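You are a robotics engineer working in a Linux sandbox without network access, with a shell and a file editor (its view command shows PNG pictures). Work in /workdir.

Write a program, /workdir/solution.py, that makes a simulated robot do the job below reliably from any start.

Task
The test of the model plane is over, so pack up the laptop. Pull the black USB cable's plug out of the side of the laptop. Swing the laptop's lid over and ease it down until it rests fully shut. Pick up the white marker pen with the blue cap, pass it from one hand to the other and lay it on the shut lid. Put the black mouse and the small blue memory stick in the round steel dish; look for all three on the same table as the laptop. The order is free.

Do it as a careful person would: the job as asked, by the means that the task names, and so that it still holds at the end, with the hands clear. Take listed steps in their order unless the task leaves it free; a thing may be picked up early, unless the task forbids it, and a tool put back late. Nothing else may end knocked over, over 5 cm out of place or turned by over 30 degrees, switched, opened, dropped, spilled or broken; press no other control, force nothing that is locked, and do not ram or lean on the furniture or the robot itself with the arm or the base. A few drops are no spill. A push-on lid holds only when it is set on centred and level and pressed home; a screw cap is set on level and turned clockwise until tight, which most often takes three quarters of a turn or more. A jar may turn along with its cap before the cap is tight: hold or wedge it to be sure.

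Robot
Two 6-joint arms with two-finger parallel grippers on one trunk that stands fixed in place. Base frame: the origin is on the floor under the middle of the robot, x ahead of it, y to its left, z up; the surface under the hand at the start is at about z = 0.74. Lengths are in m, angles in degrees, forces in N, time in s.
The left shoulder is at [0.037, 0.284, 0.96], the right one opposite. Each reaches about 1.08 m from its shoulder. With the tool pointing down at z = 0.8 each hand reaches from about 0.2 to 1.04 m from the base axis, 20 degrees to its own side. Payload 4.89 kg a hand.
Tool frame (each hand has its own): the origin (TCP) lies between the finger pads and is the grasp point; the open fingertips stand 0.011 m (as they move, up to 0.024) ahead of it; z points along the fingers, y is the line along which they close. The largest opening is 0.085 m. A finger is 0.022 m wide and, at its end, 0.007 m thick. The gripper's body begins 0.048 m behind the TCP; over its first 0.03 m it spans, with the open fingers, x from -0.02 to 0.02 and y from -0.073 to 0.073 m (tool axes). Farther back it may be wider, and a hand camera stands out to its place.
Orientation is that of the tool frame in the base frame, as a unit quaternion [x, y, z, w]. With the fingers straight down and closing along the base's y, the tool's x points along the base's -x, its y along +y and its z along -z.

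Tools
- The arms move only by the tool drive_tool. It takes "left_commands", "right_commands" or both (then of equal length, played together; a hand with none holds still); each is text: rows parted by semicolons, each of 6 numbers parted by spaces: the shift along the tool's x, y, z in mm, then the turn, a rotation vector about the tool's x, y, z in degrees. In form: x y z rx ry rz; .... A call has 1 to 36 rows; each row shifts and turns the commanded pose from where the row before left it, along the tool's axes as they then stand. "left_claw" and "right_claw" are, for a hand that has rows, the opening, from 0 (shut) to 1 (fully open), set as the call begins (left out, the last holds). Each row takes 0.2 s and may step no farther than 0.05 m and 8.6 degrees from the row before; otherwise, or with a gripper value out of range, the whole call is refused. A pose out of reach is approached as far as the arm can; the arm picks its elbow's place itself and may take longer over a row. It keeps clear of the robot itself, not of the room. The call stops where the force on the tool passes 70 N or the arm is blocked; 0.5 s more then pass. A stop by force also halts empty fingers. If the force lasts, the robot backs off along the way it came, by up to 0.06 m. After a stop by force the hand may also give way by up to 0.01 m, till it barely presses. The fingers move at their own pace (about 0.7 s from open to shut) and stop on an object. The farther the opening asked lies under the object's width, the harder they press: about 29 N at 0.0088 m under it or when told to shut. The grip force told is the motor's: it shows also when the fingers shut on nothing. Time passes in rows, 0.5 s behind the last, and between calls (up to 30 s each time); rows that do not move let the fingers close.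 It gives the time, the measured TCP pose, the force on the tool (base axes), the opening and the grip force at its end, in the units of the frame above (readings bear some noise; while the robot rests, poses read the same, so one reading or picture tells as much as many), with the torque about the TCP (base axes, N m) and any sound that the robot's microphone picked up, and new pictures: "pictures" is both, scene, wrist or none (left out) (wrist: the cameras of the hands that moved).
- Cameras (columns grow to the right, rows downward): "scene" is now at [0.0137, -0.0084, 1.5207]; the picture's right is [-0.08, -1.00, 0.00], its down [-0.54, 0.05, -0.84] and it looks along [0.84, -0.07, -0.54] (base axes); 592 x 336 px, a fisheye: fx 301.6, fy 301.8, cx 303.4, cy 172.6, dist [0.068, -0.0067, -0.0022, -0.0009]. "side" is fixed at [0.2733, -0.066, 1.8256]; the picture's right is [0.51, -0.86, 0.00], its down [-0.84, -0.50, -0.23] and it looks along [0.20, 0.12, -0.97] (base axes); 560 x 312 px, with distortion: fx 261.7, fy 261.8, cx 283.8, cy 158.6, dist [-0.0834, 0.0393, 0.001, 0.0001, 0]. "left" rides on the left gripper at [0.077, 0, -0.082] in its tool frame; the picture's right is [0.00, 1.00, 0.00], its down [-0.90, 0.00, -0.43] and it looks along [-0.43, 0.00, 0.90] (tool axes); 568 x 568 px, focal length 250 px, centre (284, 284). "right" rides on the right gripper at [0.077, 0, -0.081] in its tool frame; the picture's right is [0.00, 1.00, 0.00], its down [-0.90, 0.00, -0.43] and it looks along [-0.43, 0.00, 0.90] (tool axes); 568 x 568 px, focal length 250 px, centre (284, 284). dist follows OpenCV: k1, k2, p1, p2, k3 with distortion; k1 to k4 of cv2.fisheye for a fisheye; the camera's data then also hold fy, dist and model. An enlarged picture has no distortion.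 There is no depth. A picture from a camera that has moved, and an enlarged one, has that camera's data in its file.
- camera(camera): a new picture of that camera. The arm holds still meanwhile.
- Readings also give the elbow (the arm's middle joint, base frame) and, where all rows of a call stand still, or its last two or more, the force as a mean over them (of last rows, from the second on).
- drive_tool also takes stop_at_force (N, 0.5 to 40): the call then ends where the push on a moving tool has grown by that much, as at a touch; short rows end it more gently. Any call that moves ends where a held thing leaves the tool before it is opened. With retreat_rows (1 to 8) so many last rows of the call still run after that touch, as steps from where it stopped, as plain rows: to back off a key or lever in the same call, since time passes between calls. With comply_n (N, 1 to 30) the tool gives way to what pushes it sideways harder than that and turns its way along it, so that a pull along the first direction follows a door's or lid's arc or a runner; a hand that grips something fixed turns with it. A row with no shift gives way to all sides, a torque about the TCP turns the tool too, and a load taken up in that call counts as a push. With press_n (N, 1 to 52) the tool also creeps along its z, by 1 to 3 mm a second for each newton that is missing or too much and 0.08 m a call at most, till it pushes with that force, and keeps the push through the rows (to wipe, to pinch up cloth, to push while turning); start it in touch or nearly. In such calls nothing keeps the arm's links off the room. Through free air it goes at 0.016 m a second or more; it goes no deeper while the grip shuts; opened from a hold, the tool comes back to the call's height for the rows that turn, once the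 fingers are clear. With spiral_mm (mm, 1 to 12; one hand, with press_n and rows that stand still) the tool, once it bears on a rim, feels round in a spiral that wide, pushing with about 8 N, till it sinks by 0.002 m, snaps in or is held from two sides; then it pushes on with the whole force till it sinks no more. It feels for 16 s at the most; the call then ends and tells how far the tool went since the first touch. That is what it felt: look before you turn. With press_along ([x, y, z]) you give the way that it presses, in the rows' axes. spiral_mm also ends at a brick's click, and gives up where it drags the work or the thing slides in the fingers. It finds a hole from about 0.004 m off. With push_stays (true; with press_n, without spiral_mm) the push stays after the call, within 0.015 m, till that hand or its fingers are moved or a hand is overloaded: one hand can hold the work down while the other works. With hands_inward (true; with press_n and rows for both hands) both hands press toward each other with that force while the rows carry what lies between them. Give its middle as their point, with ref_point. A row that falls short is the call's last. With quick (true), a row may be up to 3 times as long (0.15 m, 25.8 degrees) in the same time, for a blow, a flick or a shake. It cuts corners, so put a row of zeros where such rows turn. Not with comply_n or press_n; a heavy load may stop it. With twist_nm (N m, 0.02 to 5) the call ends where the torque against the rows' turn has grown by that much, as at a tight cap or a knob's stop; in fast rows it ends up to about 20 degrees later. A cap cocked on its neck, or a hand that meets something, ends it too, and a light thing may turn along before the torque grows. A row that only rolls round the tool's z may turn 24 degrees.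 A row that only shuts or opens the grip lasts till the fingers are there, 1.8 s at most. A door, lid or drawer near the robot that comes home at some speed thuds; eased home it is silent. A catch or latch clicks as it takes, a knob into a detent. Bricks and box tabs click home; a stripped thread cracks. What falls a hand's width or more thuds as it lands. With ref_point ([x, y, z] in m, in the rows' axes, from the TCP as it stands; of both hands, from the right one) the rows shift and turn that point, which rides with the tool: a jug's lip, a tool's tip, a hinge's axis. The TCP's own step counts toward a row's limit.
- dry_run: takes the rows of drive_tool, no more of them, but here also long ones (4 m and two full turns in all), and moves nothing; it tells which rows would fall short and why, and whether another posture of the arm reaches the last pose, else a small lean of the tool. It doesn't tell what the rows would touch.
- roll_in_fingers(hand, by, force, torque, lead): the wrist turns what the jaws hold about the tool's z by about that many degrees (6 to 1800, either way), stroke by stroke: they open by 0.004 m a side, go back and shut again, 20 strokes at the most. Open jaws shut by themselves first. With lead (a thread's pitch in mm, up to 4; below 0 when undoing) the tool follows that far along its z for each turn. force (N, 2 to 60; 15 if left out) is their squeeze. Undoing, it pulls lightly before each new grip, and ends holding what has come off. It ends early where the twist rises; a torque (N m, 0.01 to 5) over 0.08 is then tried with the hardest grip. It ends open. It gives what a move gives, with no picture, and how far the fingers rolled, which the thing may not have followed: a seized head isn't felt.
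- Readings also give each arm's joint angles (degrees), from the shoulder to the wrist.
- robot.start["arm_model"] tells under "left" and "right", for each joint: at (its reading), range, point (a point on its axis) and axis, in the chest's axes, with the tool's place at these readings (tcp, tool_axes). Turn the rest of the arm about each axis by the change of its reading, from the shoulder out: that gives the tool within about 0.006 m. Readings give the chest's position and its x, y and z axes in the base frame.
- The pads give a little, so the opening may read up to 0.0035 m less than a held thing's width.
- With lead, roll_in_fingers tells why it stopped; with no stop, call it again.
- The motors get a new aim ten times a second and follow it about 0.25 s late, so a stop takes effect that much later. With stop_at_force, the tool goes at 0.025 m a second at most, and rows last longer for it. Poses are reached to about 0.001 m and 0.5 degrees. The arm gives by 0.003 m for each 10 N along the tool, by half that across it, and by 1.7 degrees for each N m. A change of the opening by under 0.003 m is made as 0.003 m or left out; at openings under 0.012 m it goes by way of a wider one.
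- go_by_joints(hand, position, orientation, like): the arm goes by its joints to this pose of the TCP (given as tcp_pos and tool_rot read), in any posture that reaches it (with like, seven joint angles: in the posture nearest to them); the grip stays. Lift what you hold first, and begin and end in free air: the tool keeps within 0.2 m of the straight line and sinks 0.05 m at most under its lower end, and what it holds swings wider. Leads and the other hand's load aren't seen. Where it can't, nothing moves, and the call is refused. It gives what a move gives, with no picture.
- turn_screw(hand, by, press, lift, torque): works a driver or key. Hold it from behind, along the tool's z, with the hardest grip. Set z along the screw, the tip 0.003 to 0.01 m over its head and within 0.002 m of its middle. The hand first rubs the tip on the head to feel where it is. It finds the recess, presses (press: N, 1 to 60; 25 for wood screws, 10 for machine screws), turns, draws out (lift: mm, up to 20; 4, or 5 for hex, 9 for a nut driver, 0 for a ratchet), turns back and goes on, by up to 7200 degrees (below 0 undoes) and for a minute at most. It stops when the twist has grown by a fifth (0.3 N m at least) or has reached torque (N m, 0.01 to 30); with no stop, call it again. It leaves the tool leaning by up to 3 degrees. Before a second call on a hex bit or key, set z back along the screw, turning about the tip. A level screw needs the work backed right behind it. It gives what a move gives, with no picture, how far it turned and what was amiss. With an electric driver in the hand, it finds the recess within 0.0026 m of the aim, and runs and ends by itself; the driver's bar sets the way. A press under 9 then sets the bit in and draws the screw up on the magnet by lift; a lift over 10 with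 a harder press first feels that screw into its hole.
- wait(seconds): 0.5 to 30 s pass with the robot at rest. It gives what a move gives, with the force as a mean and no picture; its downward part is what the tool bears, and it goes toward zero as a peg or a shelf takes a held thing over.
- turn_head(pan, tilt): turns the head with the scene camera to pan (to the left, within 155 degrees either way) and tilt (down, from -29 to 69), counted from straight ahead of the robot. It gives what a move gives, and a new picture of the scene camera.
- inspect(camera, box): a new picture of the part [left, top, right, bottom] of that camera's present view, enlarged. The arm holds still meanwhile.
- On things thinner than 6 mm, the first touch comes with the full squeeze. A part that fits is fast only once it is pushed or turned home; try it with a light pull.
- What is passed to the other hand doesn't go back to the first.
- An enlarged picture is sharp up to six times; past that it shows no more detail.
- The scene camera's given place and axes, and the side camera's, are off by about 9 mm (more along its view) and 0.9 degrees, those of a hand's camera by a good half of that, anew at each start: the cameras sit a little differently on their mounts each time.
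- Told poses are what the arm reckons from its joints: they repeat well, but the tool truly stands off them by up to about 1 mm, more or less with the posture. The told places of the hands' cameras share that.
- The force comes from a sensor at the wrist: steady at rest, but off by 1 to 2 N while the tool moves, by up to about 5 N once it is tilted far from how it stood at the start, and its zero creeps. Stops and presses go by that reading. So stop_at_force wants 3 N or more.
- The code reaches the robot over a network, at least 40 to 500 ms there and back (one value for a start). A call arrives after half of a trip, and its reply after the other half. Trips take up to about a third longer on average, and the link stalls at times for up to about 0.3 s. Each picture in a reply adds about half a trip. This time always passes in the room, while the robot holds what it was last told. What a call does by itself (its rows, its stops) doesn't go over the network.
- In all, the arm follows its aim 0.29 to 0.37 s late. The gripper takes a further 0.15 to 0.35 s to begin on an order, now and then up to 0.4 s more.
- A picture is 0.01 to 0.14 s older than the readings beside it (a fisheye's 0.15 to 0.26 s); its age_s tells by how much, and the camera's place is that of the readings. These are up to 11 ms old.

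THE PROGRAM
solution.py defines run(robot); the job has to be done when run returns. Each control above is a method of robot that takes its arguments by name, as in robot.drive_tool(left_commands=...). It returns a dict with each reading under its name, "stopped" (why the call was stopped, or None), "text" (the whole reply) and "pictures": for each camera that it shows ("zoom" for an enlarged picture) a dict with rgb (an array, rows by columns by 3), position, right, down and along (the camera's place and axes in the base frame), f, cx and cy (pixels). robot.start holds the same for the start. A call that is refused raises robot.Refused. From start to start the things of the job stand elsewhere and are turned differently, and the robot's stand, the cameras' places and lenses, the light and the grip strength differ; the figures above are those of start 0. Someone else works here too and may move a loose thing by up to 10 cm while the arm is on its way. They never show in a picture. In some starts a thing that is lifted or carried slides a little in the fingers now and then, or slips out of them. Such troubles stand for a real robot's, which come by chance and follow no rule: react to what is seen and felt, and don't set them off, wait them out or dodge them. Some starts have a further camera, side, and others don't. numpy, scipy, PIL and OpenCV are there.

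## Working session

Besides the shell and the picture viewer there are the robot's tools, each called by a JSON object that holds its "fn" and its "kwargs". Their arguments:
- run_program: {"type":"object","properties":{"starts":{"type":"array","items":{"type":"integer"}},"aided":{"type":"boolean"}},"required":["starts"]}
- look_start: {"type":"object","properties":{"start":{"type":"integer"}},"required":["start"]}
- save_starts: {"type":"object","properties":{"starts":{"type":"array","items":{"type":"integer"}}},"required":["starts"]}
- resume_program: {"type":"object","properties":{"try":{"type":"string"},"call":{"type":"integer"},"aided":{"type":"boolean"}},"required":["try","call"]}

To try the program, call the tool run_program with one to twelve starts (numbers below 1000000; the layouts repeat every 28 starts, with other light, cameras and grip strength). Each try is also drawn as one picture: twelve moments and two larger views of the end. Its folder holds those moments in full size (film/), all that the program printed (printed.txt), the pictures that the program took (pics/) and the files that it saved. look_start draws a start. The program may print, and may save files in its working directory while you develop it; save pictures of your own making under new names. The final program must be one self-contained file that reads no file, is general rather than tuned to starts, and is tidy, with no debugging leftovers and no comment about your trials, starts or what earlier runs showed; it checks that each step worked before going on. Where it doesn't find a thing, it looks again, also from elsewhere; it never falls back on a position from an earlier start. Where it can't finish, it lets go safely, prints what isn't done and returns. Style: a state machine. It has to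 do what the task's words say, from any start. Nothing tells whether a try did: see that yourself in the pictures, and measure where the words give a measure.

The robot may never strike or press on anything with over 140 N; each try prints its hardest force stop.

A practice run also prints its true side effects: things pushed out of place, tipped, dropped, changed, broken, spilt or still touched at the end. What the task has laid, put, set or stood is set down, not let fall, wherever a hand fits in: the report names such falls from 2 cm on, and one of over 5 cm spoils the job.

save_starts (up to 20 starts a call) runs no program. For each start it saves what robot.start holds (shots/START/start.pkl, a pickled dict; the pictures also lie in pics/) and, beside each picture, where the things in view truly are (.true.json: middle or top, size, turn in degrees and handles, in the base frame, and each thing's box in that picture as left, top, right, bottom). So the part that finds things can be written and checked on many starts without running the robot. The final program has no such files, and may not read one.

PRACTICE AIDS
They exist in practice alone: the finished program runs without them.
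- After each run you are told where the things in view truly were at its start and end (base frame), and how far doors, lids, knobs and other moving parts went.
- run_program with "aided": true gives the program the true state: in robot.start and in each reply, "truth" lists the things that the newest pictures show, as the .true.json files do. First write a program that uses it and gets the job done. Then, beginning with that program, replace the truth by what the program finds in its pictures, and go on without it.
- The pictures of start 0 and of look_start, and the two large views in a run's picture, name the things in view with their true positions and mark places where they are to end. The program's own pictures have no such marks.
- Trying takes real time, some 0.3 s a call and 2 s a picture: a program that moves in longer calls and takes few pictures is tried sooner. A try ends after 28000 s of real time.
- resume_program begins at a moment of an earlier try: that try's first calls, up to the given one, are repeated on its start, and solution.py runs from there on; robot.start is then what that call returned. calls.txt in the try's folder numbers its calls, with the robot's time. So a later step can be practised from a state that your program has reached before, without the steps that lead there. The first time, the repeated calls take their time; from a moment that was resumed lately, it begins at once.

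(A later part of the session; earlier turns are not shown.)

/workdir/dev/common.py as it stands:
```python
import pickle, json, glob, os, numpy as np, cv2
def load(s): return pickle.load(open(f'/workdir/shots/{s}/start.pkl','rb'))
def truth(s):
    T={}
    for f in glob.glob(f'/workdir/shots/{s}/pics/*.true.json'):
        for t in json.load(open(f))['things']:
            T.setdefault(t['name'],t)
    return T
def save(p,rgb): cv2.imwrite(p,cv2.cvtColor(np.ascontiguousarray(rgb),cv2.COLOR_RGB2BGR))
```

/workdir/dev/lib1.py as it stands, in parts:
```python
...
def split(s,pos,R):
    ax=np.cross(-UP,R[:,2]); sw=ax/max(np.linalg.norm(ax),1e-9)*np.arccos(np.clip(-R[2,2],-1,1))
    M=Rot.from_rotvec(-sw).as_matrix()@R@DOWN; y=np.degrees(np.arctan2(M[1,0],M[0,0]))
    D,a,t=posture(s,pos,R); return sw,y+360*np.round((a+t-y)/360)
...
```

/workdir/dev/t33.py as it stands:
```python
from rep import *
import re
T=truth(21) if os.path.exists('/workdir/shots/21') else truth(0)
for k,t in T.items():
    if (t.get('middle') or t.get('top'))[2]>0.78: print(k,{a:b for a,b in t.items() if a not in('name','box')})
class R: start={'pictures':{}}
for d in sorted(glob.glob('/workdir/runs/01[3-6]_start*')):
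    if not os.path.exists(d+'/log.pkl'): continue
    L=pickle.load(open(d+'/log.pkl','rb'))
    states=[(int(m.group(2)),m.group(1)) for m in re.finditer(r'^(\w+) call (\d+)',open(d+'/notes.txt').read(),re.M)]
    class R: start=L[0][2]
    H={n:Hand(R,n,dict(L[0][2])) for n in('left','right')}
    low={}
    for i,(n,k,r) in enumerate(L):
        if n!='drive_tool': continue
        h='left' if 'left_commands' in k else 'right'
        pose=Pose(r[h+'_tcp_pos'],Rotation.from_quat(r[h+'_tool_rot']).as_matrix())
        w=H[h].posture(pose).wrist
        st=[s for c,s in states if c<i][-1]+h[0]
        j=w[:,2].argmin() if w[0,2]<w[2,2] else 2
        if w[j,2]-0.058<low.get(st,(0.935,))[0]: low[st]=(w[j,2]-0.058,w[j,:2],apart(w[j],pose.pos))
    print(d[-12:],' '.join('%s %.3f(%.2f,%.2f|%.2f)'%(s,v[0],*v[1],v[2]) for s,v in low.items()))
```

```bash
cd /workdir/dev && python3 - <<'E'
from common import *
T=truth(21) if os.path.exists('/workdir/shots/21') else truth(0)
for k,t in list(T.items()): print({a:b for a,b in t.items() if a not in('box',)}.__repr__()[:200])
s=open('t33.py').read()
a=s.index("T=truth"); b=s.index('class R: start={')
open('t33.py','w').write(s[:a]+s[b:])
E
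python3 t33.py | cut -c1-330
```

```text
{'name': 'large data plug', 'centre': [0.572, -0.027, 0.749], 'size': [0.016, 0.008, 0.043], 'yaw': -7.0, 'tilt': 90, 'foot_top_z': [0.744, 0.753]}
{'name': 'laptop lid', 'centre': [0.665, 0.134, 0.859], 'handles': [[0.699, 0.13, 0.964]], 'moves': 'turns', 'axis': [0.11, 0.99, 0.0], 'pivot': [0.63, 0.138, 0.758], 'now': 108.1, 'shut_open': [0.0, 
{'name': 'marker pen', 'centre': [0.47, 0.35, 0.749], 'size': [0.135, 0.02, 0.018], 'yaw': -180.0, 'tilt': 0, 'foot_top_z': [0.74, 0.758]}
{'name': 'laptop', 'centre': [0.524, 0.15, 0.747], 'size': [0.32, 0.22, 0.015], 'yaw': 83.0, 'tilt': 0, 'foot_top_z': [0.74, 0.755]}
{'name': 'wireless mouse', 'centre': [0.436, -0.141, 0.758], 'size': [0.092, 0.057, 0.035], 'yaw': 69.0, 'tilt': 0, 'foot_top_z': [0.74, 0.775]}
{'name': 'dish', 'top': [0.946, -0.009, 0.754], 'size': [0.094, 0.094], 'yaw': -74.0}
{'name': 'usb stick', 'centre': [0.4, -0.24, 0.744], 'size': [0.058, 0.018, 0.009], 'yaw': 90.0, 'tilt': 0, 'foot_top_z': [0.74, 0.749]}
{'name': 'steel parts dish', 'centre': [0.946, -0.009, 0.761], 'size': [0.15, 0.146, 0.042], 'yaw': -74.0, 'tilt': 0, 'foot_top_z': [0.74, 0.782]}
{'name': 'green nine volt battery', 'centre': [0.69, 0.285, 0.764], 'size': [0.026, 0.017, 0.048], 'yaw': 90.0, 'tilt': 0, 'foot_top_z': [0.74, 0.788]}
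{'name': 'purple nine volt battery', 'centre': [0.7, 0.325, 0.764], 'size': [0.026, 0.017, 0.048], 'yaw': 100.0, 'tilt': 0, 'foot_top_z': [0.74, 0.788]}
{'name': 'esc key', 'centre': [0.607, 0.275, 0.756], 'handles': [[0.607, 0.275, 0.757]], 'moves': 'slides', 'axis': [0.0, 0.0, -1.0], 'now': -0.0, 'shut_open': [0.0, 0.001]}
{'name': 'soldering station', 'centre': [0.585, 0.45, 0.786], 'size': [0.11, 0.12, 0.092], 'yaw': 90.0, 'tilt': 0, 'foot_top_z': [0.74, 0.832]}
{'name': 'one key', 'centre': [0.605, 0.256, 0.756], 'handles': [[0.605, 0.256, 0.757]], 'moves': 'slides', 'axis': [0.0, 0.0, -1.0], 'now': -0.0, 'shut_open': [0.0, 0.001]}
{'name': 'tab key', 'centre': [0.588, 0.273, 0.756], 'handles': [[0.588, 0.273, 0.757]], 'moves': 'slides', 'axis': [0.0, 0.0, -1.0], 'now': -0.0, 'shut_open': [0.0, 0.001]}
{'name': 'soldering heat dial', 'centre': [0.653, 0.47, 0.788], 'handles': [[0.654, 0.47, 0.788]], 'moves': 'turns', 'axis': [-1.0, 0.0, 0.0], 'pivot': [0.646, 0.47, 0.788], 'now': -100.0, 'shut_open'
{'name': 'two key', 'centre': [0.603, 0.238, 0.756], 'handles': [[0.603, 0.238, 0.757]], 'moves': 'slides', 'axis': [0.0, 0.0, -1.0], 'now': -0.0, 'shut_open': [0.0, 0.001]}
013_start161 graspr 0.879(0.29,-0.41|0.30) liftr 0.891(0.29,-0.41|0.30) stowr 0.865(0.77,-0.25|0.29) hand_overl 0.932(0.52,0.33|0.17) hand_overr 0.893(0.54,-0.19|0.33)
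013_start162 graspr 0.905(0.43,-0.06|0.14) liftr 0.917(0.43,-0.06|0.14) stowr 0.867(0.74,-0.28|0.29) hand_overl 0.927(0.41,0.28|0.18) hand_overr 0.889(0.39,-0.24|0.33)
013_start163 graspr 0.889(0.32,-0.45|0.30) liftr 0.901(0.32,-0.45|0.30) stowr 0.866(0.77,-0.30|0.29) hand_overl 0.929(0.40,0.41|0.32) hand_overr 0.899(0.51,-0.25|0.33)
013_start167 graspr 0.895(0.30,-0.48|0.30) liftr 0.907(0.30,-0.48|0.30) stowr 0.869(0.84,-0.30|0.29) recoverr 0.928(0.33,-0.45|0.30) hand_overl 0.924(0.46,0.38|0.33) hand_overr 0.908(0.54,-0.29|0.33)
013_start177 graspr 0.885(0.31,-0.45|0.30) liftr 0.897(0.31,-0.45|0.30) stowr 0.865(0.83,-0.28|0.29) recoverr 0.921(0.35,-0.42|0.30) hand_overl 0.934(0.42,0.42|0.32) hand_overr 0.899(0.53,-0.24|0.33)
013_start185 graspr 0.885(0.37,-0.45|0.30) liftr 0.897(0.37,-0.45|0.30) stowr 0.866(0.83,-0.28|0.29) hand_overl 0.927(0.62,0.28|0.18) hand_overr 0.901(0.57,-0.24|0.33)
013_start187 graspr 0.887(0.32,-0.45|0.30) liftr 0.898(0.32,-0.45|0.30) stowr 0.868(0.77,-0.29|0.29) hand_overl 0.931(0.42,0.41|0.32) hand_overr 0.895(0.43,-0.25|0.33)
014_start169 graspr 0.904(0.44,-0.06|0.14) recoverr 0.908(0.35,-0.14|0.14) liftr 0.917(0.44,-0.06|0.14) stowr 0.865(0.75,-0.28|0.29) hand_overl 0.934(0.31,0.42|0.32) hand_overr 0.893(0.43,-0.24|0.33)
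014_start171 graspr 0.887(0.32,-0.45|0.30) liftr 0.898(0.32,-0.45|0.30) stowr 0.865(0.77,-0.29|0.29) hand_overl 0.934(0.55,0.30|0.17) hand_overr 0.893(0.47,-0.23|0.33)
014_start172 graspr 0.879(0.29,-0.42|0.30) liftr 0.890(0.29,-0.41|0.30) stowr 0.866(0.79,-0.25|0.29) hand_overl 0.932(0.46,0.34|0.17) hand_overr 0.890(0.50,-0.19|0.33)
014_start176 graspr 0.860(0.29,-0.47|0.33) liftr 0.864(0.45,-0.29|0.33) stowr 0.827(0.84,-0.32|0.31) graspl 0.930(0.65,0.20|0.11) hand_overl 0.929(0.61,0.29|0.18) hand_overr 0.899(0.56,-0.24|0.33)
014_start195 graspr 0.895(0.30,-0.48|0.30) liftr 0.906(0.30,-0.48|0.30) stowr 0.866(0.86,-0.34|0.29) graspl 0.904(0.39,0.33|0.16) liftl 0.916(0.39,0.33|0.16) recoverl 0.916(0.39,0.33|0.16) hand_overl 0.884(0.45,0.37|0.34) hand_overr 0.903(0.47,-0.29|0.33)
014_start204 graspr 0.859(0.29,-0.47|0.33) recoverr 0.909(0.45,-0.44|0.14) liftr 0.864(0.44,-0.29|0.33) stowr 0.825(0.84,-0.32|0.31) hand_overl 0.933(0.57,0.29|0.17) hand_overr 0.895(0.48,-0.24|0.33)
014_start205 graspr 0.886(0.32,-0.45|0.30) liftr 0.898(0.32,-0.45|0.30) stowr 0.866(0.83,-0.28|0.29) hand_overl 0.934(0.41,0.42|0.32) hand_overr 0.900(0.52,-0.24|0.33)
015_start175 graspr 0.897(0.30,-0.48|0.29) liftr 0.909(0.30,-0.48|0.29) stowr 0.865(0.77,-0.33|0.29) hand_overl 0.928(0.57,0.22|0.18) hand_overr 0.906(0.51,-0.29|0.33)
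015_start178 graspr 0.904(0.48,-0.11|0.14) liftr 0.916(0.48,-0.11|0.14) stowr 0.865(0.77,-0.33|0.29) hand_overl 0.923(0.39,0.38|0.33) hand_overr 0.896(0.39,-0.29|0.33)
015_start179 graspr 0.905(0.44,-0.06|0.14) liftr 0.916(0.44,-0.06|0.14) stowr 0.867(0.81,-0.29|0.29) hand_overl 0.931(0.29,0.42|0.32) hand_overr 0.892(0.42,-0.24|0.33)
015_start180 graspr 0.905(0.39,-0.01|0.14) recoverr 0.890(0.76,-0.28|0.29) liftr 0.916(0.39,-0.01|0.14) stowr 0.866(0.74,-0.24|0.29) hand_overl 0.928(0.46,0.33|0.18) hand_overr 0.883(0.44,-0.19|0.33)
015_start181 graspr 0.878(0.29,-0.42|0.30) liftr 0.891(0.29,-0.42|0.30) stowr 0.866(0.77,-0.26|0.29) recoverr 0.907(0.80,-0.29|0.29) hand_overl 0.928(0.53,0.33|0.18) hand_overr 0.890(0.50,-0.19|0.33)
015_start182 graspr 0.904(0.49,-0.11|0.14) liftr 0.916(0.48,-0.11|0.14) stowr 0.866(0.84,-0.31|0.29) hand_overl 0.921(0.45,0.37|0.33) hand_overr 0.902(0.43,-0.30|0.33)
015_start186 graspr 0.885(0.32,-0.45|0.30) liftr 0.898(0.32,-0.45|0.30) stowr 0.866(0.82,-0.27|0.29) hand_overl 0.934(0.48,0.42|0.32) hand_overr 0.896(0.50,-0.24|0.33)
016_start180 graspr 0.905(0.39,-0.01|0.14) liftr 0.917(0.39,-0.01|0.14) stowr 0.865(0.74,-0.23|0.29) hand_overl 0.932(0.44,0.35|0.17) hand_overr 0.882(0.40,-0.17|0.33)
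016_start188 graspr 0.904(0.44,-0.07|0.14) recoverr 0.928(0.35,-0.15|0.14) liftr 0.916(0.44,-0.07|0.14) stowr 0.865(0.77,-0.28|0.29) graspl 0.917(0.31,0.42|0.20) liftl 0.929(0.31,0.42|0.20) hand_overl 0.891(0.26,0.42|0.34) hand_overr 0.893(0.44,-0.24|0.33)
016_start189 graspr 0.878(0.29,-0.41|0.30) liftr 0.889(0.29,-0.42|0.30) stowr 0.864(0.77,-0.25|0.29) graspl 0.919(0.56,0.39|0.13) liftl 0.931(0.56,0.39|0.13) hand_overl 0.892(0.36,0.44|0.34) recoverl 0.892(0.36,0.43|0.34) hand_overr 0.891(0.48,-0.19|0.33)
016_start190 
016_start192 graspr 0.904(0.49,-0.06|0.14) liftr 0.916(0.49,-0.06|0.14) stowr 0.866(0.78,-0.28|0.29) hand_overl 0.930(0.59,0.26|0.18) hand_overr 0.896(0.45,-0.26|0.33)
016_start193 graspr 0.895(0.30,-0.48|0.30) liftr 0.906(0.30,-0.48|0.30) stowr 0.866(0.78,-0.31|0.29) graspl 0.919(0.53,0.53|0.12) liftl 0.930(0.53,0.53|0.12) hand_overl 0.911(0.63,0.21|0.19) hand_overr 0.905(0.53,-0.29|0.33)
016_start194 graspr 0.886(0.32,-0.45|0.30) liftr 0.898(0.32,-0.45|0.30) stowr 0.865(0.80,-0.29|0.29) hand_overl 0.929(0.57,0.29|0.18) hand_overr 0.897(0.53,-0.24|0.33)
```

```bash
cd /workdir/dev && cat > t34.py <<'E'
import pickle,glob,os,re,sys
for d in sorted(glob.glob('/workdir/runs/%s_start*'%sys.argv[1])):
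    if not os.path.exists(d+'/log.pkl'): continue
    L=pickle.load(open(d+'/log.pkl','rb'))
    out=[];last=None
    for i,(n,k,r) in enumerate(L):
        for l in r.get('text','').split('\n'):
            if 'leant' in l or 'heard' in l or 'sound' in l: out.append('%d %s'%(i,l[:90]))
            if 'hardest press' in l and l!=last: out.append('%d %s'%(i,l[-12:])); last=l
    if out: print(d[-12:],out)
E
python3 t34.py '01[0-6]' | cut -c1-400
```

```text
010_start109 ['135 heard: pop']
010_start110 ['135 heard: pop']
010_start112 ['135 heard: pop']
010_start113 ['136 heard: pop']
010_start115 ['135 heard: pop']
010_start130 ['406 heard: pop']
010_start132 ['137 heard: pop']
010_start136 ['135 heard: pop']
011_start144 ['138 heard: pop']
011_start147 ['135 heard: pop']
011_start151 ['146 heard: pop']
011_start152 ['8 heard: thud', '166 heard: pop']
011_start153 ['138 heard: pop']
011_start154 ['135 heard: pop']
011_start158 ['162 heard: pop']
012_start170 ['135 heard: pop']
012_start173 ['136 heard: pop']
012_start174 ['8 heard: thud', '136 heard: pop']
012_start177 ['135 heard: pop']
012_start183 ['135 heard: pop']
012_start184 ['136 heard: pop']
013_start161 ['138 heard: pop']
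013_start162 ['138 heard: pop']
013_start163 ['8 heard: thud', '147 heard: pop']
013_start167 ['175 heard: pop']
013_start177 ['172 heard: pop']
013_start185 ['137 heard: pop']
013_start187 ['137 heard: pop']
014_start169 ['166 heard: pop']
014_start171 ['147 heard: pop']
014_start172 ['140 heard: pop']
014_start176 ['137 heard: pop']
014_start195 ['8 heard: thud', '137 heard: pop']
014_start204 ['165 heard: pop']
014_start205 ['137 heard: pop']
015_start175 ['143 heard: pop']
015_start178 ['143 heard: pop']
015_start179 ['144 heard: pop']
015_start181 ['150 heard: pop']
015_start182 ['143 heard: pop']
015_start186 ['143 heard: pop']
016_start180 ['145 heard: pop']
016_start188 ['205 heard: pop']
016_start189 ['143 heard: pop', '188 the left forearm leant on something, up to 39 N', '188 so far: 34 N']
016_start192 ['141 heard: pop']
016_start193 ['8 heard: thud', '140 heard: pop']
016_start194 ['140 heard: pop']
```

```bash
cd /workdir/dev && cat t14.py; grep -n "^survey" ../runs/016_start189/notes.txt
```

```text
from rep import *
maps=[]
oi=HeightMap.__init__
def init(s,P,m): oi(s,P,m); maps.append((s,P,m))
HeightMap.__init__=init
job,P=replay(sys.argv[1],int(sys.argv[2]))
h,P,m=maps[int(sys.argv[3])]
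pickle.dump((h,P,m),open('/tmp/hm.pkl','wb'))
print(h.corner,m)
im=cv2.resize(show(h.heights)[::-1,::-1],None,fx=3,fy=3,interpolation=cv2.INTER_NEAREST)
i,j=np.mgrid[0:720,0:720]
w=np.dstack([h.corner[0]+(719-i)/3*0.002,h.corner[1]+(719-j)/3*0.002,np.full(i.shape,0.76)])
p=P[4]; top=cv2.remap(outline(p),np.float32(p.project(w)),None,cv2.INTER_CUBIC)
save('v/a.png',cv2.resize(np.hstack([im,top]),None,fx=0.8,fy=0.8,interpolation=cv2.INTER_AREA))
20:survey call 15
73:survey call 78
110:survey call 116
149:survey call 157
191:survey call 199
```

```bash
cd /workdir/dev && for r in 011_start152 012_start174 013_start163 014_start195 016_start193 016_start194 016_start192 016_start188 016_start189; do echo $r; sed -n 1,14p ../runs/$r/notes.txt | grep -E "^   [5-9] " | cut -c1-200; done; python3 - <<'E'
import pickle
L=pickle.load(open('/workdir/runs/016_start193/log.pkl','rb'))
for i in (6,7,8): print(L[i][1]); 
print(L[8][2]['text'])
E
```

```text
011_start152
   5 l t12 p[0.6807, 0.1748, 1.0805] F[0.0, -0.2, 0.3] w0.0000  
   6 l t20 p[0.3547, 0.1666, 0.8111] F[0.8, -0.2, 1.2] w0.0000  
   7 l t21 p[0.3507, 0.1669, 0.8006] F[0.3, 0.2, -0.2] w0.0000  
   8 ['heard: thud']
   8 l t24 p[0.3503, 0.1667, 0.786] F[0.6, -0.4, 0.7] w0.0000 G stopped in row 8 (left hand): the force on the tool changed by as much as was asked; the commanded pose now lies on the row's line, as f
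   9 l t25 p[0.3504, 0.1666, 0.8366] F[-0.1, 0.0, -0.4] w0.0000  
012_start174
   5 l t11 p[0.7402, 0.0975, 1.0801] F[-0.3, 0.0, -0.1] w0.0000  
   6 l t19 p[0.4142, 0.1026, 0.8108] F[0.4, 0.1, 1.0] w0.0000  
   7 l t20 p[0.4091, 0.1028, 0.8006] F[0.1, 0.3, 0.4] w0.0000  
   8 ['heard: thud']
   8 l t22 p[0.4097, 0.1029, 0.786] F[0.2, -0.3, 1.3] w0.0000 G stopped in row 8 (left hand): the force on the tool changed by as much as was asked; the commanded pose now lies on the row's line, as f
   9 l t23 p[0.4093, 0.1028, 0.8359] F[0.4, -0.3, -0.5] w0.0000  
013_start163
   5 l t12 p[0.763, 0.1324, 1.0806] F[-0.5, 0.3, 0.0] w0.0000  
   6 l t20 p[0.4417, 0.0808, 0.8115] F[0.1, 0.2, 0.8] w0.0000  
   7 l t21 p[0.4367, 0.0801, 0.8007] F[-0.2, 0.5, 0.3] w0.0000  
   8 ['heard: thud']
   8 l t24 p[0.4368, 0.0795, 0.7859] F[0.2, 0.0, 0.4] w0.0000 G stopped in row 8 (left hand): the force on the tool changed by as much as was asked; the commanded pose now lies on the row's line, as f
   9 l t25 p[0.4365, 0.0798, 0.836] F[-0.6, 0.5, -1.0] w0.0000  
014_start195
   5 l t10 p[0.792, 0.0474, 1.081] F[-0.6, 0.3, 1.0] w0.0000  
   6 l t18 p[0.4667, 0.0465, 0.8104] F[0.5, -0.3, 1.2] w0.0000  
   7 l t19 p[0.4614, 0.046, 0.7998] F[-0.2, 0.2, 1.0] w0.0000  
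   8 ['heard: thud']
   8 l t22 p[0.462, 0.0466, 0.786] F[0.5, -0.6, 1.2] w0.0000 G stopped in row 8 (left hand): the force on the tool changed by as much as was asked; the commanded pose now lies on the row's line, as fa
   9 l t23 p[0.4619, 0.0464, 0.8359] F[0.1, 0.2, 0.1] w0.0000  
016_start193
   5 l t11 p[0.7958, 0.0556, 1.0804] F[-0.2, -0.1, 0.0] w0.0000  
   6 l t18 p[0.4702, 0.0592, 0.8103] F[0.0, 0.3, 0.3] w0.0000  
   7 l t20 p[0.466, 0.0594, 0.8] F[0.2, 0.3, 0.5] w0.0000  
   8 ['heard: thud']
   8 l t22 p[0.4658, 0.0591, 0.7861] F[0.0, 0.2, 0.7] w0.0000 G stopped in row 8 (left hand): the force on the tool changed by as much as was asked; the commanded pose now lies on the row's line, as f
   9 l t23 p[0.4658, 0.0592, 0.8364] F[-0.3, -0.1, -0.3] w0.0000  
016_start194
   5 l t11 p[0.7799, 0.104, 1.081] F[-0.9, 0.2, -1.0] w0.0000  
   6 l t19 p[0.4554, 0.1041, 0.8103] F[-0.3, -0.2, 0.0] w0.0000  
   7 l t20 p[0.4511, 0.1034, 0.8008] F[0.4, 0.2, 0.1] w0.0000  
   8 l t22 p[0.4511, 0.1041, 0.7861] F[0.6, -0.1, 0.0] w0.0000 G stopped in row 7 (left hand): the force on the tool changed by as much as was asked; the commanded pose now lies on the row's line, as 
   9 l t23 p[0.451, 0.1042, 0.8357] F[0.2, 0.5, 0.3] w0.0000  
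016_start192
   5 l t10 p[0.7409, 0.0658, 1.0808] F[-0.2, 0.0, 0.9] w0.0000  
   6 l t18 p[0.416, 0.0825, 0.8104] F[-0.2, -0.3, 0.1] w0.0000  
   7 l t19 p[0.4117, 0.0827, 0.8003] F[-0.2, 0.2, 1.2] w0.0000  
   8 l t21 p[0.4118, 0.0824, 0.7858] F[0.0, 0.1, 0.5] w0.0000 G stopped in row 7 (left hand): the force on the tool changed by as much as was asked; the commanded pose now lies on the row's line, as f
   9 l t23 p[0.4116, 0.0826, 0.8355] F[-0.2, 0.6, 0.0] w0.0000  
016_start188
   5 l t11 p[0.6975, 0.104, 1.0794] F[0.0, 0.1, 0.4] w0.0000  
   6 l t19 p[0.3724, 0.1078, 0.8114] F[0.6, 0.4, 0.7] w0.0000  
   7 l t20 p[0.3671, 0.1081, 0.8005] F[0.2, -0.1, 1.3] w0.0000  
   8 l t23 p[0.3674, 0.1079, 0.7859] F[-0.5, -0.2, 1.5] w0.0000 G stopped in row 8 (left hand): the force on the tool changed by as much as was asked; the commanded pose now lies on the row's line, as
   9 l t24 p[0.3671, 0.1081, 0.8354] F[-0.1, 0.1, 0.1] w0.0000  
016_start189
   5 l t12 p[0.7754, 0.1643, 1.0798] F[1.0, 0.2, 0.3] w0.0000  
   6 l t20 p[0.4529, 0.2032, 0.8106] F[0.1, 0.1, 0.8] w0.0000  
   7 l t21 p[0.4483, 0.2037, 0.8013] F[0.7, 0.2, 1.0] w0.0000  
   8 l t23 p[0.4478, 0.2038, 0.7859] F[0.8, -0.3, 1.5] w0.0000 G stopped in row 8 (left hand): the force on the tool changed by as much as was asked; the commanded pose now lies on the row's line, as 
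   9 l t25 p[0.4479, 0.2041, 0.836] F[0.6, -0.9, 0.1] w0.0000  
{'left_commands': '-0.019 0.025 37.925 -0.000 -0.006 0.004;-0.015 0.025 37.925 -0.000 -0.006 0.004;-0.011 0.025 37.925 -0.000 -0.006 0.004;-0.008 0.025 37.925 -0.000 -0.006 0.004;10.511 0.000 -8.655 0.000 0.000 0.000;11.089 0.000 -7.900 0.000 0.000 0.000;11.613 0.000 -7.108 0.000 0.000 0.000;12.080 0.000 -6.280 0.000 0.000 0.000;12.489 0.000 -5.422 0.000 0.000 0.000;12.837 0.000 -4.538 0.000 0.000 0.000;13.122 0.000 -3.631 0.000 0.000 0.000;13.343 0.000 -2.707 0.000 0.000 0.000;13.500 0.000 -1.770 0.000 0.000 0.000;13.590 0.000 -0.824 0.000 0.000 0.000;13.615 0.000 0.126 0.000 0.000 0.000;13.573 0.000 1.076 0.000 0.000 0.000;13.465 0.000 2.020 0.000 0.000 0.000;13.291 0.000 2.954 0.000 0.000 0.000;13.052 0.000 3.874 0.000 0.000 0.000;12.750 0.000 4.775 0.000 0.000 0.000;12.386 0.000 5.653 0.000 0.000 0.000;11.962 0.000 6.503 0.000 0.000 0.000;11.479 0.000 7.322 0.000 0.000 0.000;10.940 0.000 8.105 0.000 0.000 0.000;10.348 0.000 8.848 0.000 0.000 0.000;9.706 0.000 9.548 0.000 0.000 0.000;9.016 0.000 10.202 0.000 0.000 0.000;8.283 0.000 10.806 0.000 0.000 0.000;7.509 0.000 11.358 0.000 0.000 0.000;6.698 0.000 11.854 0.000 0.000 0.000;5.855 0.000 12.292 0.000 0.000 0.000;4.983 0.000 12.671 0.000 0.000 0.000;4.087 0.000 12.987 0.000 0.000 0.000;1.701 0.000 6.593 0.000 0.000 0.000;3.218 0.000 9.990 0.000 0.000 0.000;3.320 0.000 6.716 0.000 0.000 0.000'}
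{'left_commands': '3.085 0.000 6.751 0.000 0.000 0.000;1.454 0.000 3.386 0.000 0.000 0.000'}
{'stop_at_force': 6, 'left_commands': '0.001 -0.004 2.760 0.000 0.000 0.002;0.001 -0.004 2.760 0.000 0.000 0.002;0.001 -0.004 2.760 0.000 0.000 0.002;0.001 -0.004 2.760 0.000 0.000 0.002;0.001 -0.004 2.760 0.000 0.000 0.002;0.001 -0.004 2.760 0.000 0.000 0.002;0.001 -0.004 2.760 0.000 0.000 0.002;0.001 -0.004 2.760 0.000 0.000 0.002;0.001 -0.004 2.760 0.000 0.000 0.002'}
t: 21.8
left_tcp_pos: [0.4658, 0.0591, 0.7861]
left_tool_rot: [0.004, 1.0, 0.0, 0.0]
left_ft_force: [0.0, 0.2, 0.7]
left_ft_torque: [-0.05, -0.07, 0.0]
left_gripper_width: 0.0
left_grip_force: 34.6
left_joint angles: [27.4, 26.5, 0.0, 116.3, 142.8, 90.0, 26.8]
left_elbow: [0.2252, 0.327, 1.34]
right_tcp_pos: [0.4498, -0.5796, 1.1197]
right_tool_rot: [-0.001, 1.0, 0.0, 0.0]
right_ft_force: [-0.4, 0.2, 0.3]
right_ft_torque: [-0.03, -0.04, 0.0]
right_gripper_width: 0.0851
right_grip_force: 0.0
right_joint angles: [-40.8, -12.6, 0.0, 104.5, 91.9, 90.0, -40.9]
right_elbow: [-0.0049, -0.3542, 1.375]
left joints allow a turn about the tool's z of: [200.0, -140.0]
chest position: [0.0002, 0.0001, 0.96]
chest axes: [[1.0, 0.0, 0.0], [0.0, 1.0, 0.0], [0.0, 0.0, 1.0]]
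head pan, tilt: [13.7, 28.6]
heard: thud
stopped in row 8 (left hand): the force on the tool changed by as much as was asked; the commanded pose now lies on the row's line, as far along as the tool got
```

```bash
cd /workdir/dev && OWN=1 python3 t14.py 016_start189 178 -1
```

```text
[0.23022028 0.10798771] [0.47022028 0.34798771 0.74      ]
```

View /workdir/dev/v/a.png

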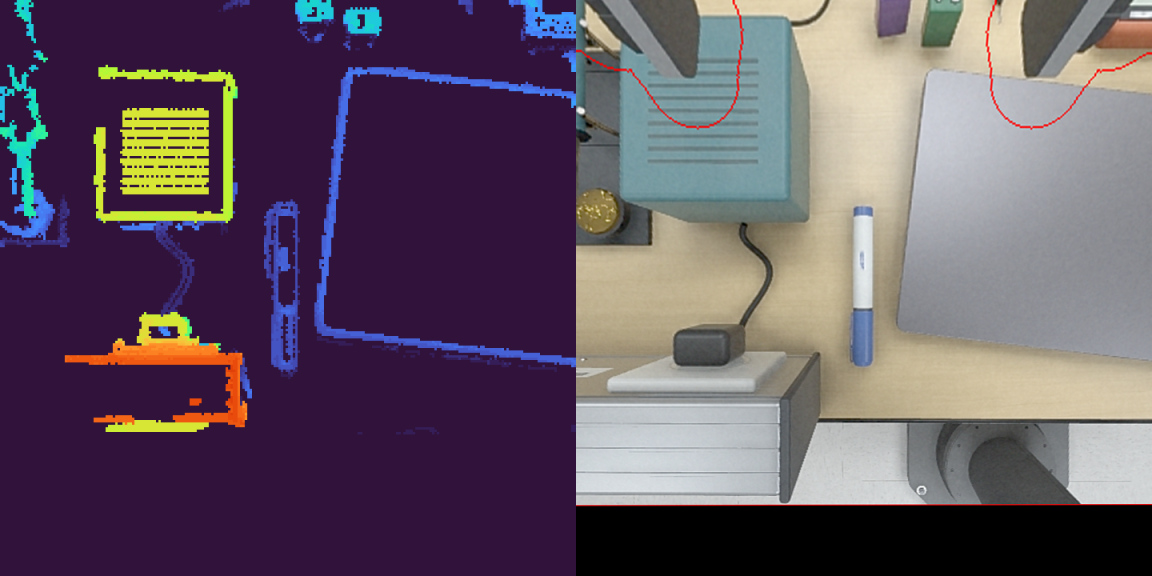

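```bash
cd /workdir && sed -n 1,12p runs/016_start193/calls.txt && cat > solution.py <<'E'
def run(robot):
    print(robot.start['left_tcp_pos'])
    for i in range(6):
        r=robot.drive_tool(left_commands=';'.join(['0 0 1 0 0 0']*(22 if i==0 else 3)),stop_at_force=6)
        print(r['t'],r['left_tcp_pos'],r['left_ft_force'],[l for l in r['text'].split('\n') if 'heard' in l],r['stopped'])
        if r['stopped']: break
E
```

```text
1 1.6 s drive_tool
2 4.3 s drive_tool
3 5.7 s drive_tool
4 5.7 s camera
5 10.6 s drive_tool
6 18.5 s drive_tool
7 19.7 s drive_tool
8 21.8 s drive_tool
9 23.1 s drive_tool
10 24.7 s drive_tool
11 26.4 s drive_tool
12 26.5 s camera
```

{"fn": "resume_program", "kwargs": {"try": "016_start193", "call": 7}}

```text
start 193: the program ran to its end; ended at 24 s after 1 calls; force stops 0; side effects: laptop lid is still touched; picture: runs/017_start193/film.png
truly, at the start (base frame, m): large data plug middle [0.614, -0.117, 0.748], turned 0.0 degrees; laptop lid middle [0.687, 0.054, 0.859], turned to 108.0 degrees (shut 0.0, open 130.0); marker pen middle [0.531, 0.441, 0.749], turned -90.0 degrees; laptop middle [0.545, 0.054, 0.747], turned 90.0 degrees; wireless mouse middle [0.486, -0.24, 0.758], turned 69.0 degrees; dish top [0.98, -0.087, 0.754], turned -1.0 degrees; usb stick middle [0.45, -0.34, 0.744], turned 90.0 degrees; steel parts dish middle [0.98, -0.087, 0.761], turned -1.0 degrees; small data plug middle [0.662, -0.278, 0.754], turned -159.0 degrees; cross servo horn middle [0.62, -0.258, 0.742], turned 112.0 degrees; cross servo horn middle [0.649, -0.232, 0.742], turned 130.0 degrees; usb data cable middle [0.595, -0.216, 0.746]; model plane middle [0.709, -0.447, 0.807], turned 111.0 degrees;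 servo power cable middle [0.571, -0.222, 0.746]; right mouse button middle [0.504, -0.222, 0.764], slid to -0.0 (shut 0.0, open 0.001); servo power plug middle [0.652, -0.177, 0.748], turned -93.0 degrees
truly, at the end (base frame, m): large data plug middle [0.614, -0.117, 0.748], turned 0.0 degrees; laptop lid middle [0.545, 0.054, 0.76], turned to -0.0 degrees (shut 0.0, open 130.0); marker pen middle [0.531, 0.441, 0.749], turned -90.0 degrees; laptop middle [0.545, 0.054, 0.747], turned 90.0 degrees; wireless mouse middle [0.486, -0.24, 0.758], turned 69.0 degrees; dish top [0.98, -0.087, 0.754], turned -1.0 degrees; usb stick middle [0.45, -0.34, 0.744], turned 90.0 degrees; steel parts dish middle [0.98, -0.087, 0.761], turned -1.0 degrees; space key middle [0.535, 0.063, 0.756], slid to -0.0 (shut 0.0, open 0.001); letter b key middle [0.556, 0.068, 0.756], slid to -0.0 (shut 0.0, open 0.001); letter n key middle [0.556, 0.05, 0.756], slid to -0.0 (shut 0.0, open 0.001); alt gr key middle [0.535, -0.001, 0.756], slid to -0.0 (shut 0.0, open 0.001); letter v key middle [0.556, 0.087, 0.756], slid to -0.0 (shut 0.0, open 0.001); letter m key middle [0.556, 0.031, 0.756], slid to -0.0 (shut 0.0, open 0.001); alt key middle [0.535, 0.127, 0.756], slid to -0.0 (shut 0.0, open 0.001); letter c key middle [0.556, 0.106, 0.756], slid to -0.0 (shut 0.0, open 0.001)
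truly, parts that move: laptop lid turns from 0 (shut) to 130 (open) degrees: 108 at the start, -0 to 108 on the way, -0 at the end; right mouse button slides from 0 (shut) to 1 (open) mm: -0 at the start, -0 to -0 on the way, -0 at the end; left aileron turns from 0 (shut) to 30 (open) degrees: -0 at the start, -0 to -0 on the way, -0 at the end; screwdriver case lid turns from 0 (shut) to 180 (open) degrees: 180 at the start, 180 to 180 on the way, 180 at the end; multimeter dial turns from -60 (shut) to 60 (open) degrees: -60 at the start, -60 to -60 on the way, -60 at the end; space key slides from 0 (shut) to 1 (open) mm: -0 at the start, -0 to -0 on the way, -0 at the end; letter b key slides from 0 (shut) to 1 (open) mm: -0 at the start, -0 to -0 on the way, -0 at the end; letter n key slides from 0 (shut) to 1 (open) mm: -0 at the start, -0 to -0 on the way, -0 at the end
[0.466, 0.0594, 0.8002]
24.0 [0.4657, 0.0593, 0.7859] [-0.1, -0.4, 0.5] [] stopped in row 19 (left hand): the force on the tool changed by as much as was asked; the commanded pose now lies on the row's line, as far along as the tool got
```

{"fn": "resume_program", "kwargs": {"try": "013_start163", "call": 7}}

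```text
start 163: the program ran to its end; ended at 26 s after 1 calls; force stops 0; side effects: laptop lid is still touched; picture: runs/018_start163/film.png
truly, at the start (base frame, m): large data plug middle [0.611, -0.063, 0.748], turned 10.0 degrees; laptop lid middle [0.654, 0.117, 0.859], turned to 108.1 degrees (shut 0.0, open 130.0); marker pen middle [0.477, 0.308, 0.749], turned 169.0 degrees; laptop middle [0.514, 0.093, 0.747], turned 100.0 degrees; wireless mouse middle [0.486, -0.191, 0.758], turned 69.0 degrees; dish top [0.96, -0.065, 0.754], turned 90.0 degrees; usb stick middle [0.45, -0.29, 0.744], turned 90.0 degrees; steel parts dish middle [0.96, -0.065, 0.761], turned 90.0 degrees; right mouse button middle [0.504, -0.172, 0.764], slid to -0.0 (shut 0.0, open 0.001); left mouse button middle [0.485, -0.165, 0.764], slid to -0.0 (shut 0.0, open 0.001); servo power cable middle [0.571, -0.172, 0.746]; usb data cable middle [0.597, -0.164, 0.746]; white jumper wire middle [0.597, -0.15, 0.741]; blue jumper wire middle [0.597, -0.142, 0.741]; right arrow key middle [0.526, -0.038, 0.756], slid to -0.0 (shut 0.0, open 0.001); cross servo horn middle [0.62, -0.208, 0.742], turned 112.0 degrees
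truly, at the end (base frame, m): large data plug middle [0.611, -0.063, 0.748], turned 10.0 degrees; laptop lid middle [0.514, 0.093, 0.76], turned to -0.0 degrees (shut 0.0, open 130.0); marker pen middle [0.477, 0.308, 0.749], turned 169.0 degrees; laptop middle [0.514, 0.093, 0.747], turned 100.0 degrees; wireless mouse middle [0.486, -0.191, 0.758], turned 69.0 degrees; dish top [0.96, -0.065, 0.754], turned 90.0 degrees; usb stick middle [0.45, -0.29, 0.744], turned 90.0 degrees; steel parts dish middle [0.96, -0.065, 0.761], turned 90.0 degrees; space key middle [0.503, 0.1, 0.756], slid to -0.0 (shut 0.0, open 0.001); alt gr key middle [0.514, 0.037, 0.756], slid to -0.0 (shut 0.0, open 0.001); letter n key middle [0.526, 0.091, 0.756], slid to -0.0 (shut 0.0, open 0.001); letter b key middle [0.522, 0.109, 0.756], slid to -0.0 (shut 0.0, open 0.001); letter m key middle [0.529, 0.072, 0.756], slid to -0.0 (shut 0.0, open 0.001); letter v key middle [0.519, 0.128, 0.756], slid to -0.0 (shut 0.0, open 0.001); comma key middle [0.532, 0.054, 0.756], slid to -0.0 (shut 0.0, open 0.001); alt key middle [0.492, 0.164, 0.756], slid to -0.0 (shut 0.0, open 0.001)
truly, parts that move: laptop lid turns from 0 (shut) to 130 (open) degrees: 108.1 at the start, -0 to 108.1 on the way, -0 at the end; right mouse button slides from 0 (shut) to 1 (open) mm: -0 at the start, -0 to -0 on the way, -0 at the end; left mouse button slides from 0 (shut) to 1 (open) mm: -0 at the start, -0 to -0 on the way, -0 at the end; right arrow key slides from 0 (shut) to 1 (open) mm: -0 at the start, -0 to -0 on the way, -0 at the end; left aileron turns from 0 (shut) to 30 (open) degrees: -0 at the start, -0 to -0 on the way, -0 at the end; screwdriver case lid turns from 0 (shut) to 180 (open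) degrees: 180 at the start, 180 to 180 on the way, 180 at the end; multimeter dial turns from -60 (shut) to 60 (open) degrees: -60 at the start, -60 to -60 on the way, -60 at the end; seven key slides from 0 (shut) to 1 (open) mm: -0 at the start, -0 to -0 on the way, -0 at the end
[0.4366, 0.0802, 0.8007]
25.7 [0.4371, 0.0799, 0.7858] [-0.1, 0.1, 0.1] [] stopped in row 19 (left hand): the force on the tool changed by as much as was asked; the commanded pose now lies on the row's line, as far along as the tool got
```

{"fn": "resume_program", "kwargs": {"try": "012_start174", "call": 7}}

```text
start 174: the program ran to its end; ended at 24 s after 1 calls; force stops 0; side effects: laptop lid is still touched; picture: runs/019_start174/film.png
truly, at the start (base frame, m): large data plug middle [0.563, -0.067, 0.748], turned 0.0 degrees; laptop lid middle [0.637, 0.103, 0.859], turned to 108.0 degrees (shut 0.0, open 130.0); marker pen middle [0.468, 0.288, 0.749], turned -178.0 degrees; laptop middle [0.495, 0.103, 0.747], turned 90.0 degrees; wireless mouse middle [0.436, -0.191, 0.758], turned 69.0 degrees; dish top [0.935, -0.044, 0.754], turned 6.0 degrees; usb stick middle [0.4, -0.29, 0.744], turned 90.0 degrees; steel parts dish middle [0.935, -0.044, 0.761], turned 6.0 degrees; small data plug middle [0.612, -0.229, 0.754], turned -159.0 degrees; letter a key middle [0.525, 0.203, 0.756], slid to -0.0 (shut 0.0, open 0.001); letter z key middle [0.506, 0.194, 0.756], slid to -0.0 (shut 0.0, open 0.001); caps key middle [0.525, 0.23, 0.756], slid to -0.0 (shut 0.0, open 0.001); shift key middle [0.506, 0.225, 0.756], slid to -0.0 (shut 0.0, open 0.001); letter q key middle [0.544, 0.209, 0.756], slid to -0.0 (shut 0.0, open 0.001); letter s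 key middle [0.525, 0.184, 0.756], slid to -0.0 (shut 0.0, open 0.001); letter w key middle [0.544, 0.19, 0.756], slid to -0.0 (shut 0.0, open 0.001)
truly, at the end (base frame, m): large data plug middle [0.563, -0.067, 0.748], turned 0.0 degrees; laptop lid middle [0.495, 0.104, 0.76], turned to -0.0 degrees (shut 0.0, open 130.0); marker pen middle [0.468, 0.288, 0.749], turned -178.0 degrees; laptop middle [0.495, 0.104, 0.747], turned 90.0 degrees; wireless mouse middle [0.436, -0.191, 0.758], turned 69.0 degrees; dish top [0.935, -0.044, 0.754], turned 6.0 degrees; usb stick middle [0.4, -0.29, 0.744], turned 90.0 degrees; steel parts dish middle [0.935, -0.044, 0.761], turned 6.0 degrees; space key middle [0.485, 0.113, 0.756], slid to -0.0 (shut 0.0, open 0.001); alt gr key middle [0.485, 0.048, 0.756], slid to -0.0 (shut 0.0, open 0.001); letter n key middle [0.506, 0.099, 0.756], slid to -0.0 (shut 0.0, open 0.001); letter b key middle [0.506, 0.118, 0.756], slid to -0.0 (shut 0.0, open 0.001); letter m key middle [0.506, 0.08, 0.756], slid to -0.0 (shut 0.0, open 0.001); letter v key middle [0.506, 0.137, 0.756], slid to -0.0 (shut 0.0, open 0.001); comma key middle [0.506, 0.062, 0.756], slid to -0.0 (shut 0.0, open 0.001); left arrow key middle [0.485, 0.029, 0.756], slid to -0.0 (shut 0.0, open 0.001)
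truly, parts that move: laptop lid turns from 0 (shut) to 130 (open) degrees: 108 at the start, -0 to 108 on the way, -0 at the end; letter a key slides from 0 (shut) to 1 (open) mm: -0 at the start, -0 to -0 on the way, -0 at the end; letter z key slides from 0 (shut) to 1 (open) mm: -0 at the start, -0 to -0 on the way, -0 at the end; caps key slides from 0 (shut) to 1 (open) mm: -0 at the start, -0 to -0 on the way, -0 at the end; shift key slides from 0 (shut) to 1 (open) mm: -0 at the start, -0 to -0 on the way, -0 at the end; letter q key slides from 0 (shut) to 1 (open) mm: -0 at the start, -0 to -0 on the way, -0 at the end; letter s key slides from 0 (shut) to 1 (open) mm: -0 at the start, -0 to -0 on the way, -0 at the end; letter w key slides from 0 (shut) to 1 (open) mm: -0 at the start, -0 to -0 on the way, -0 at the end
[0.4093, 0.1025, 0.8008]
24.2 [0.4098, 0.1029, 0.7861] [0.3, -0.3, 1.3] [] stopped in row 19 (left hand): the force on the tool changed by as much as was asked; the commanded pose now lies on the row's line, as far along as the tool got
```

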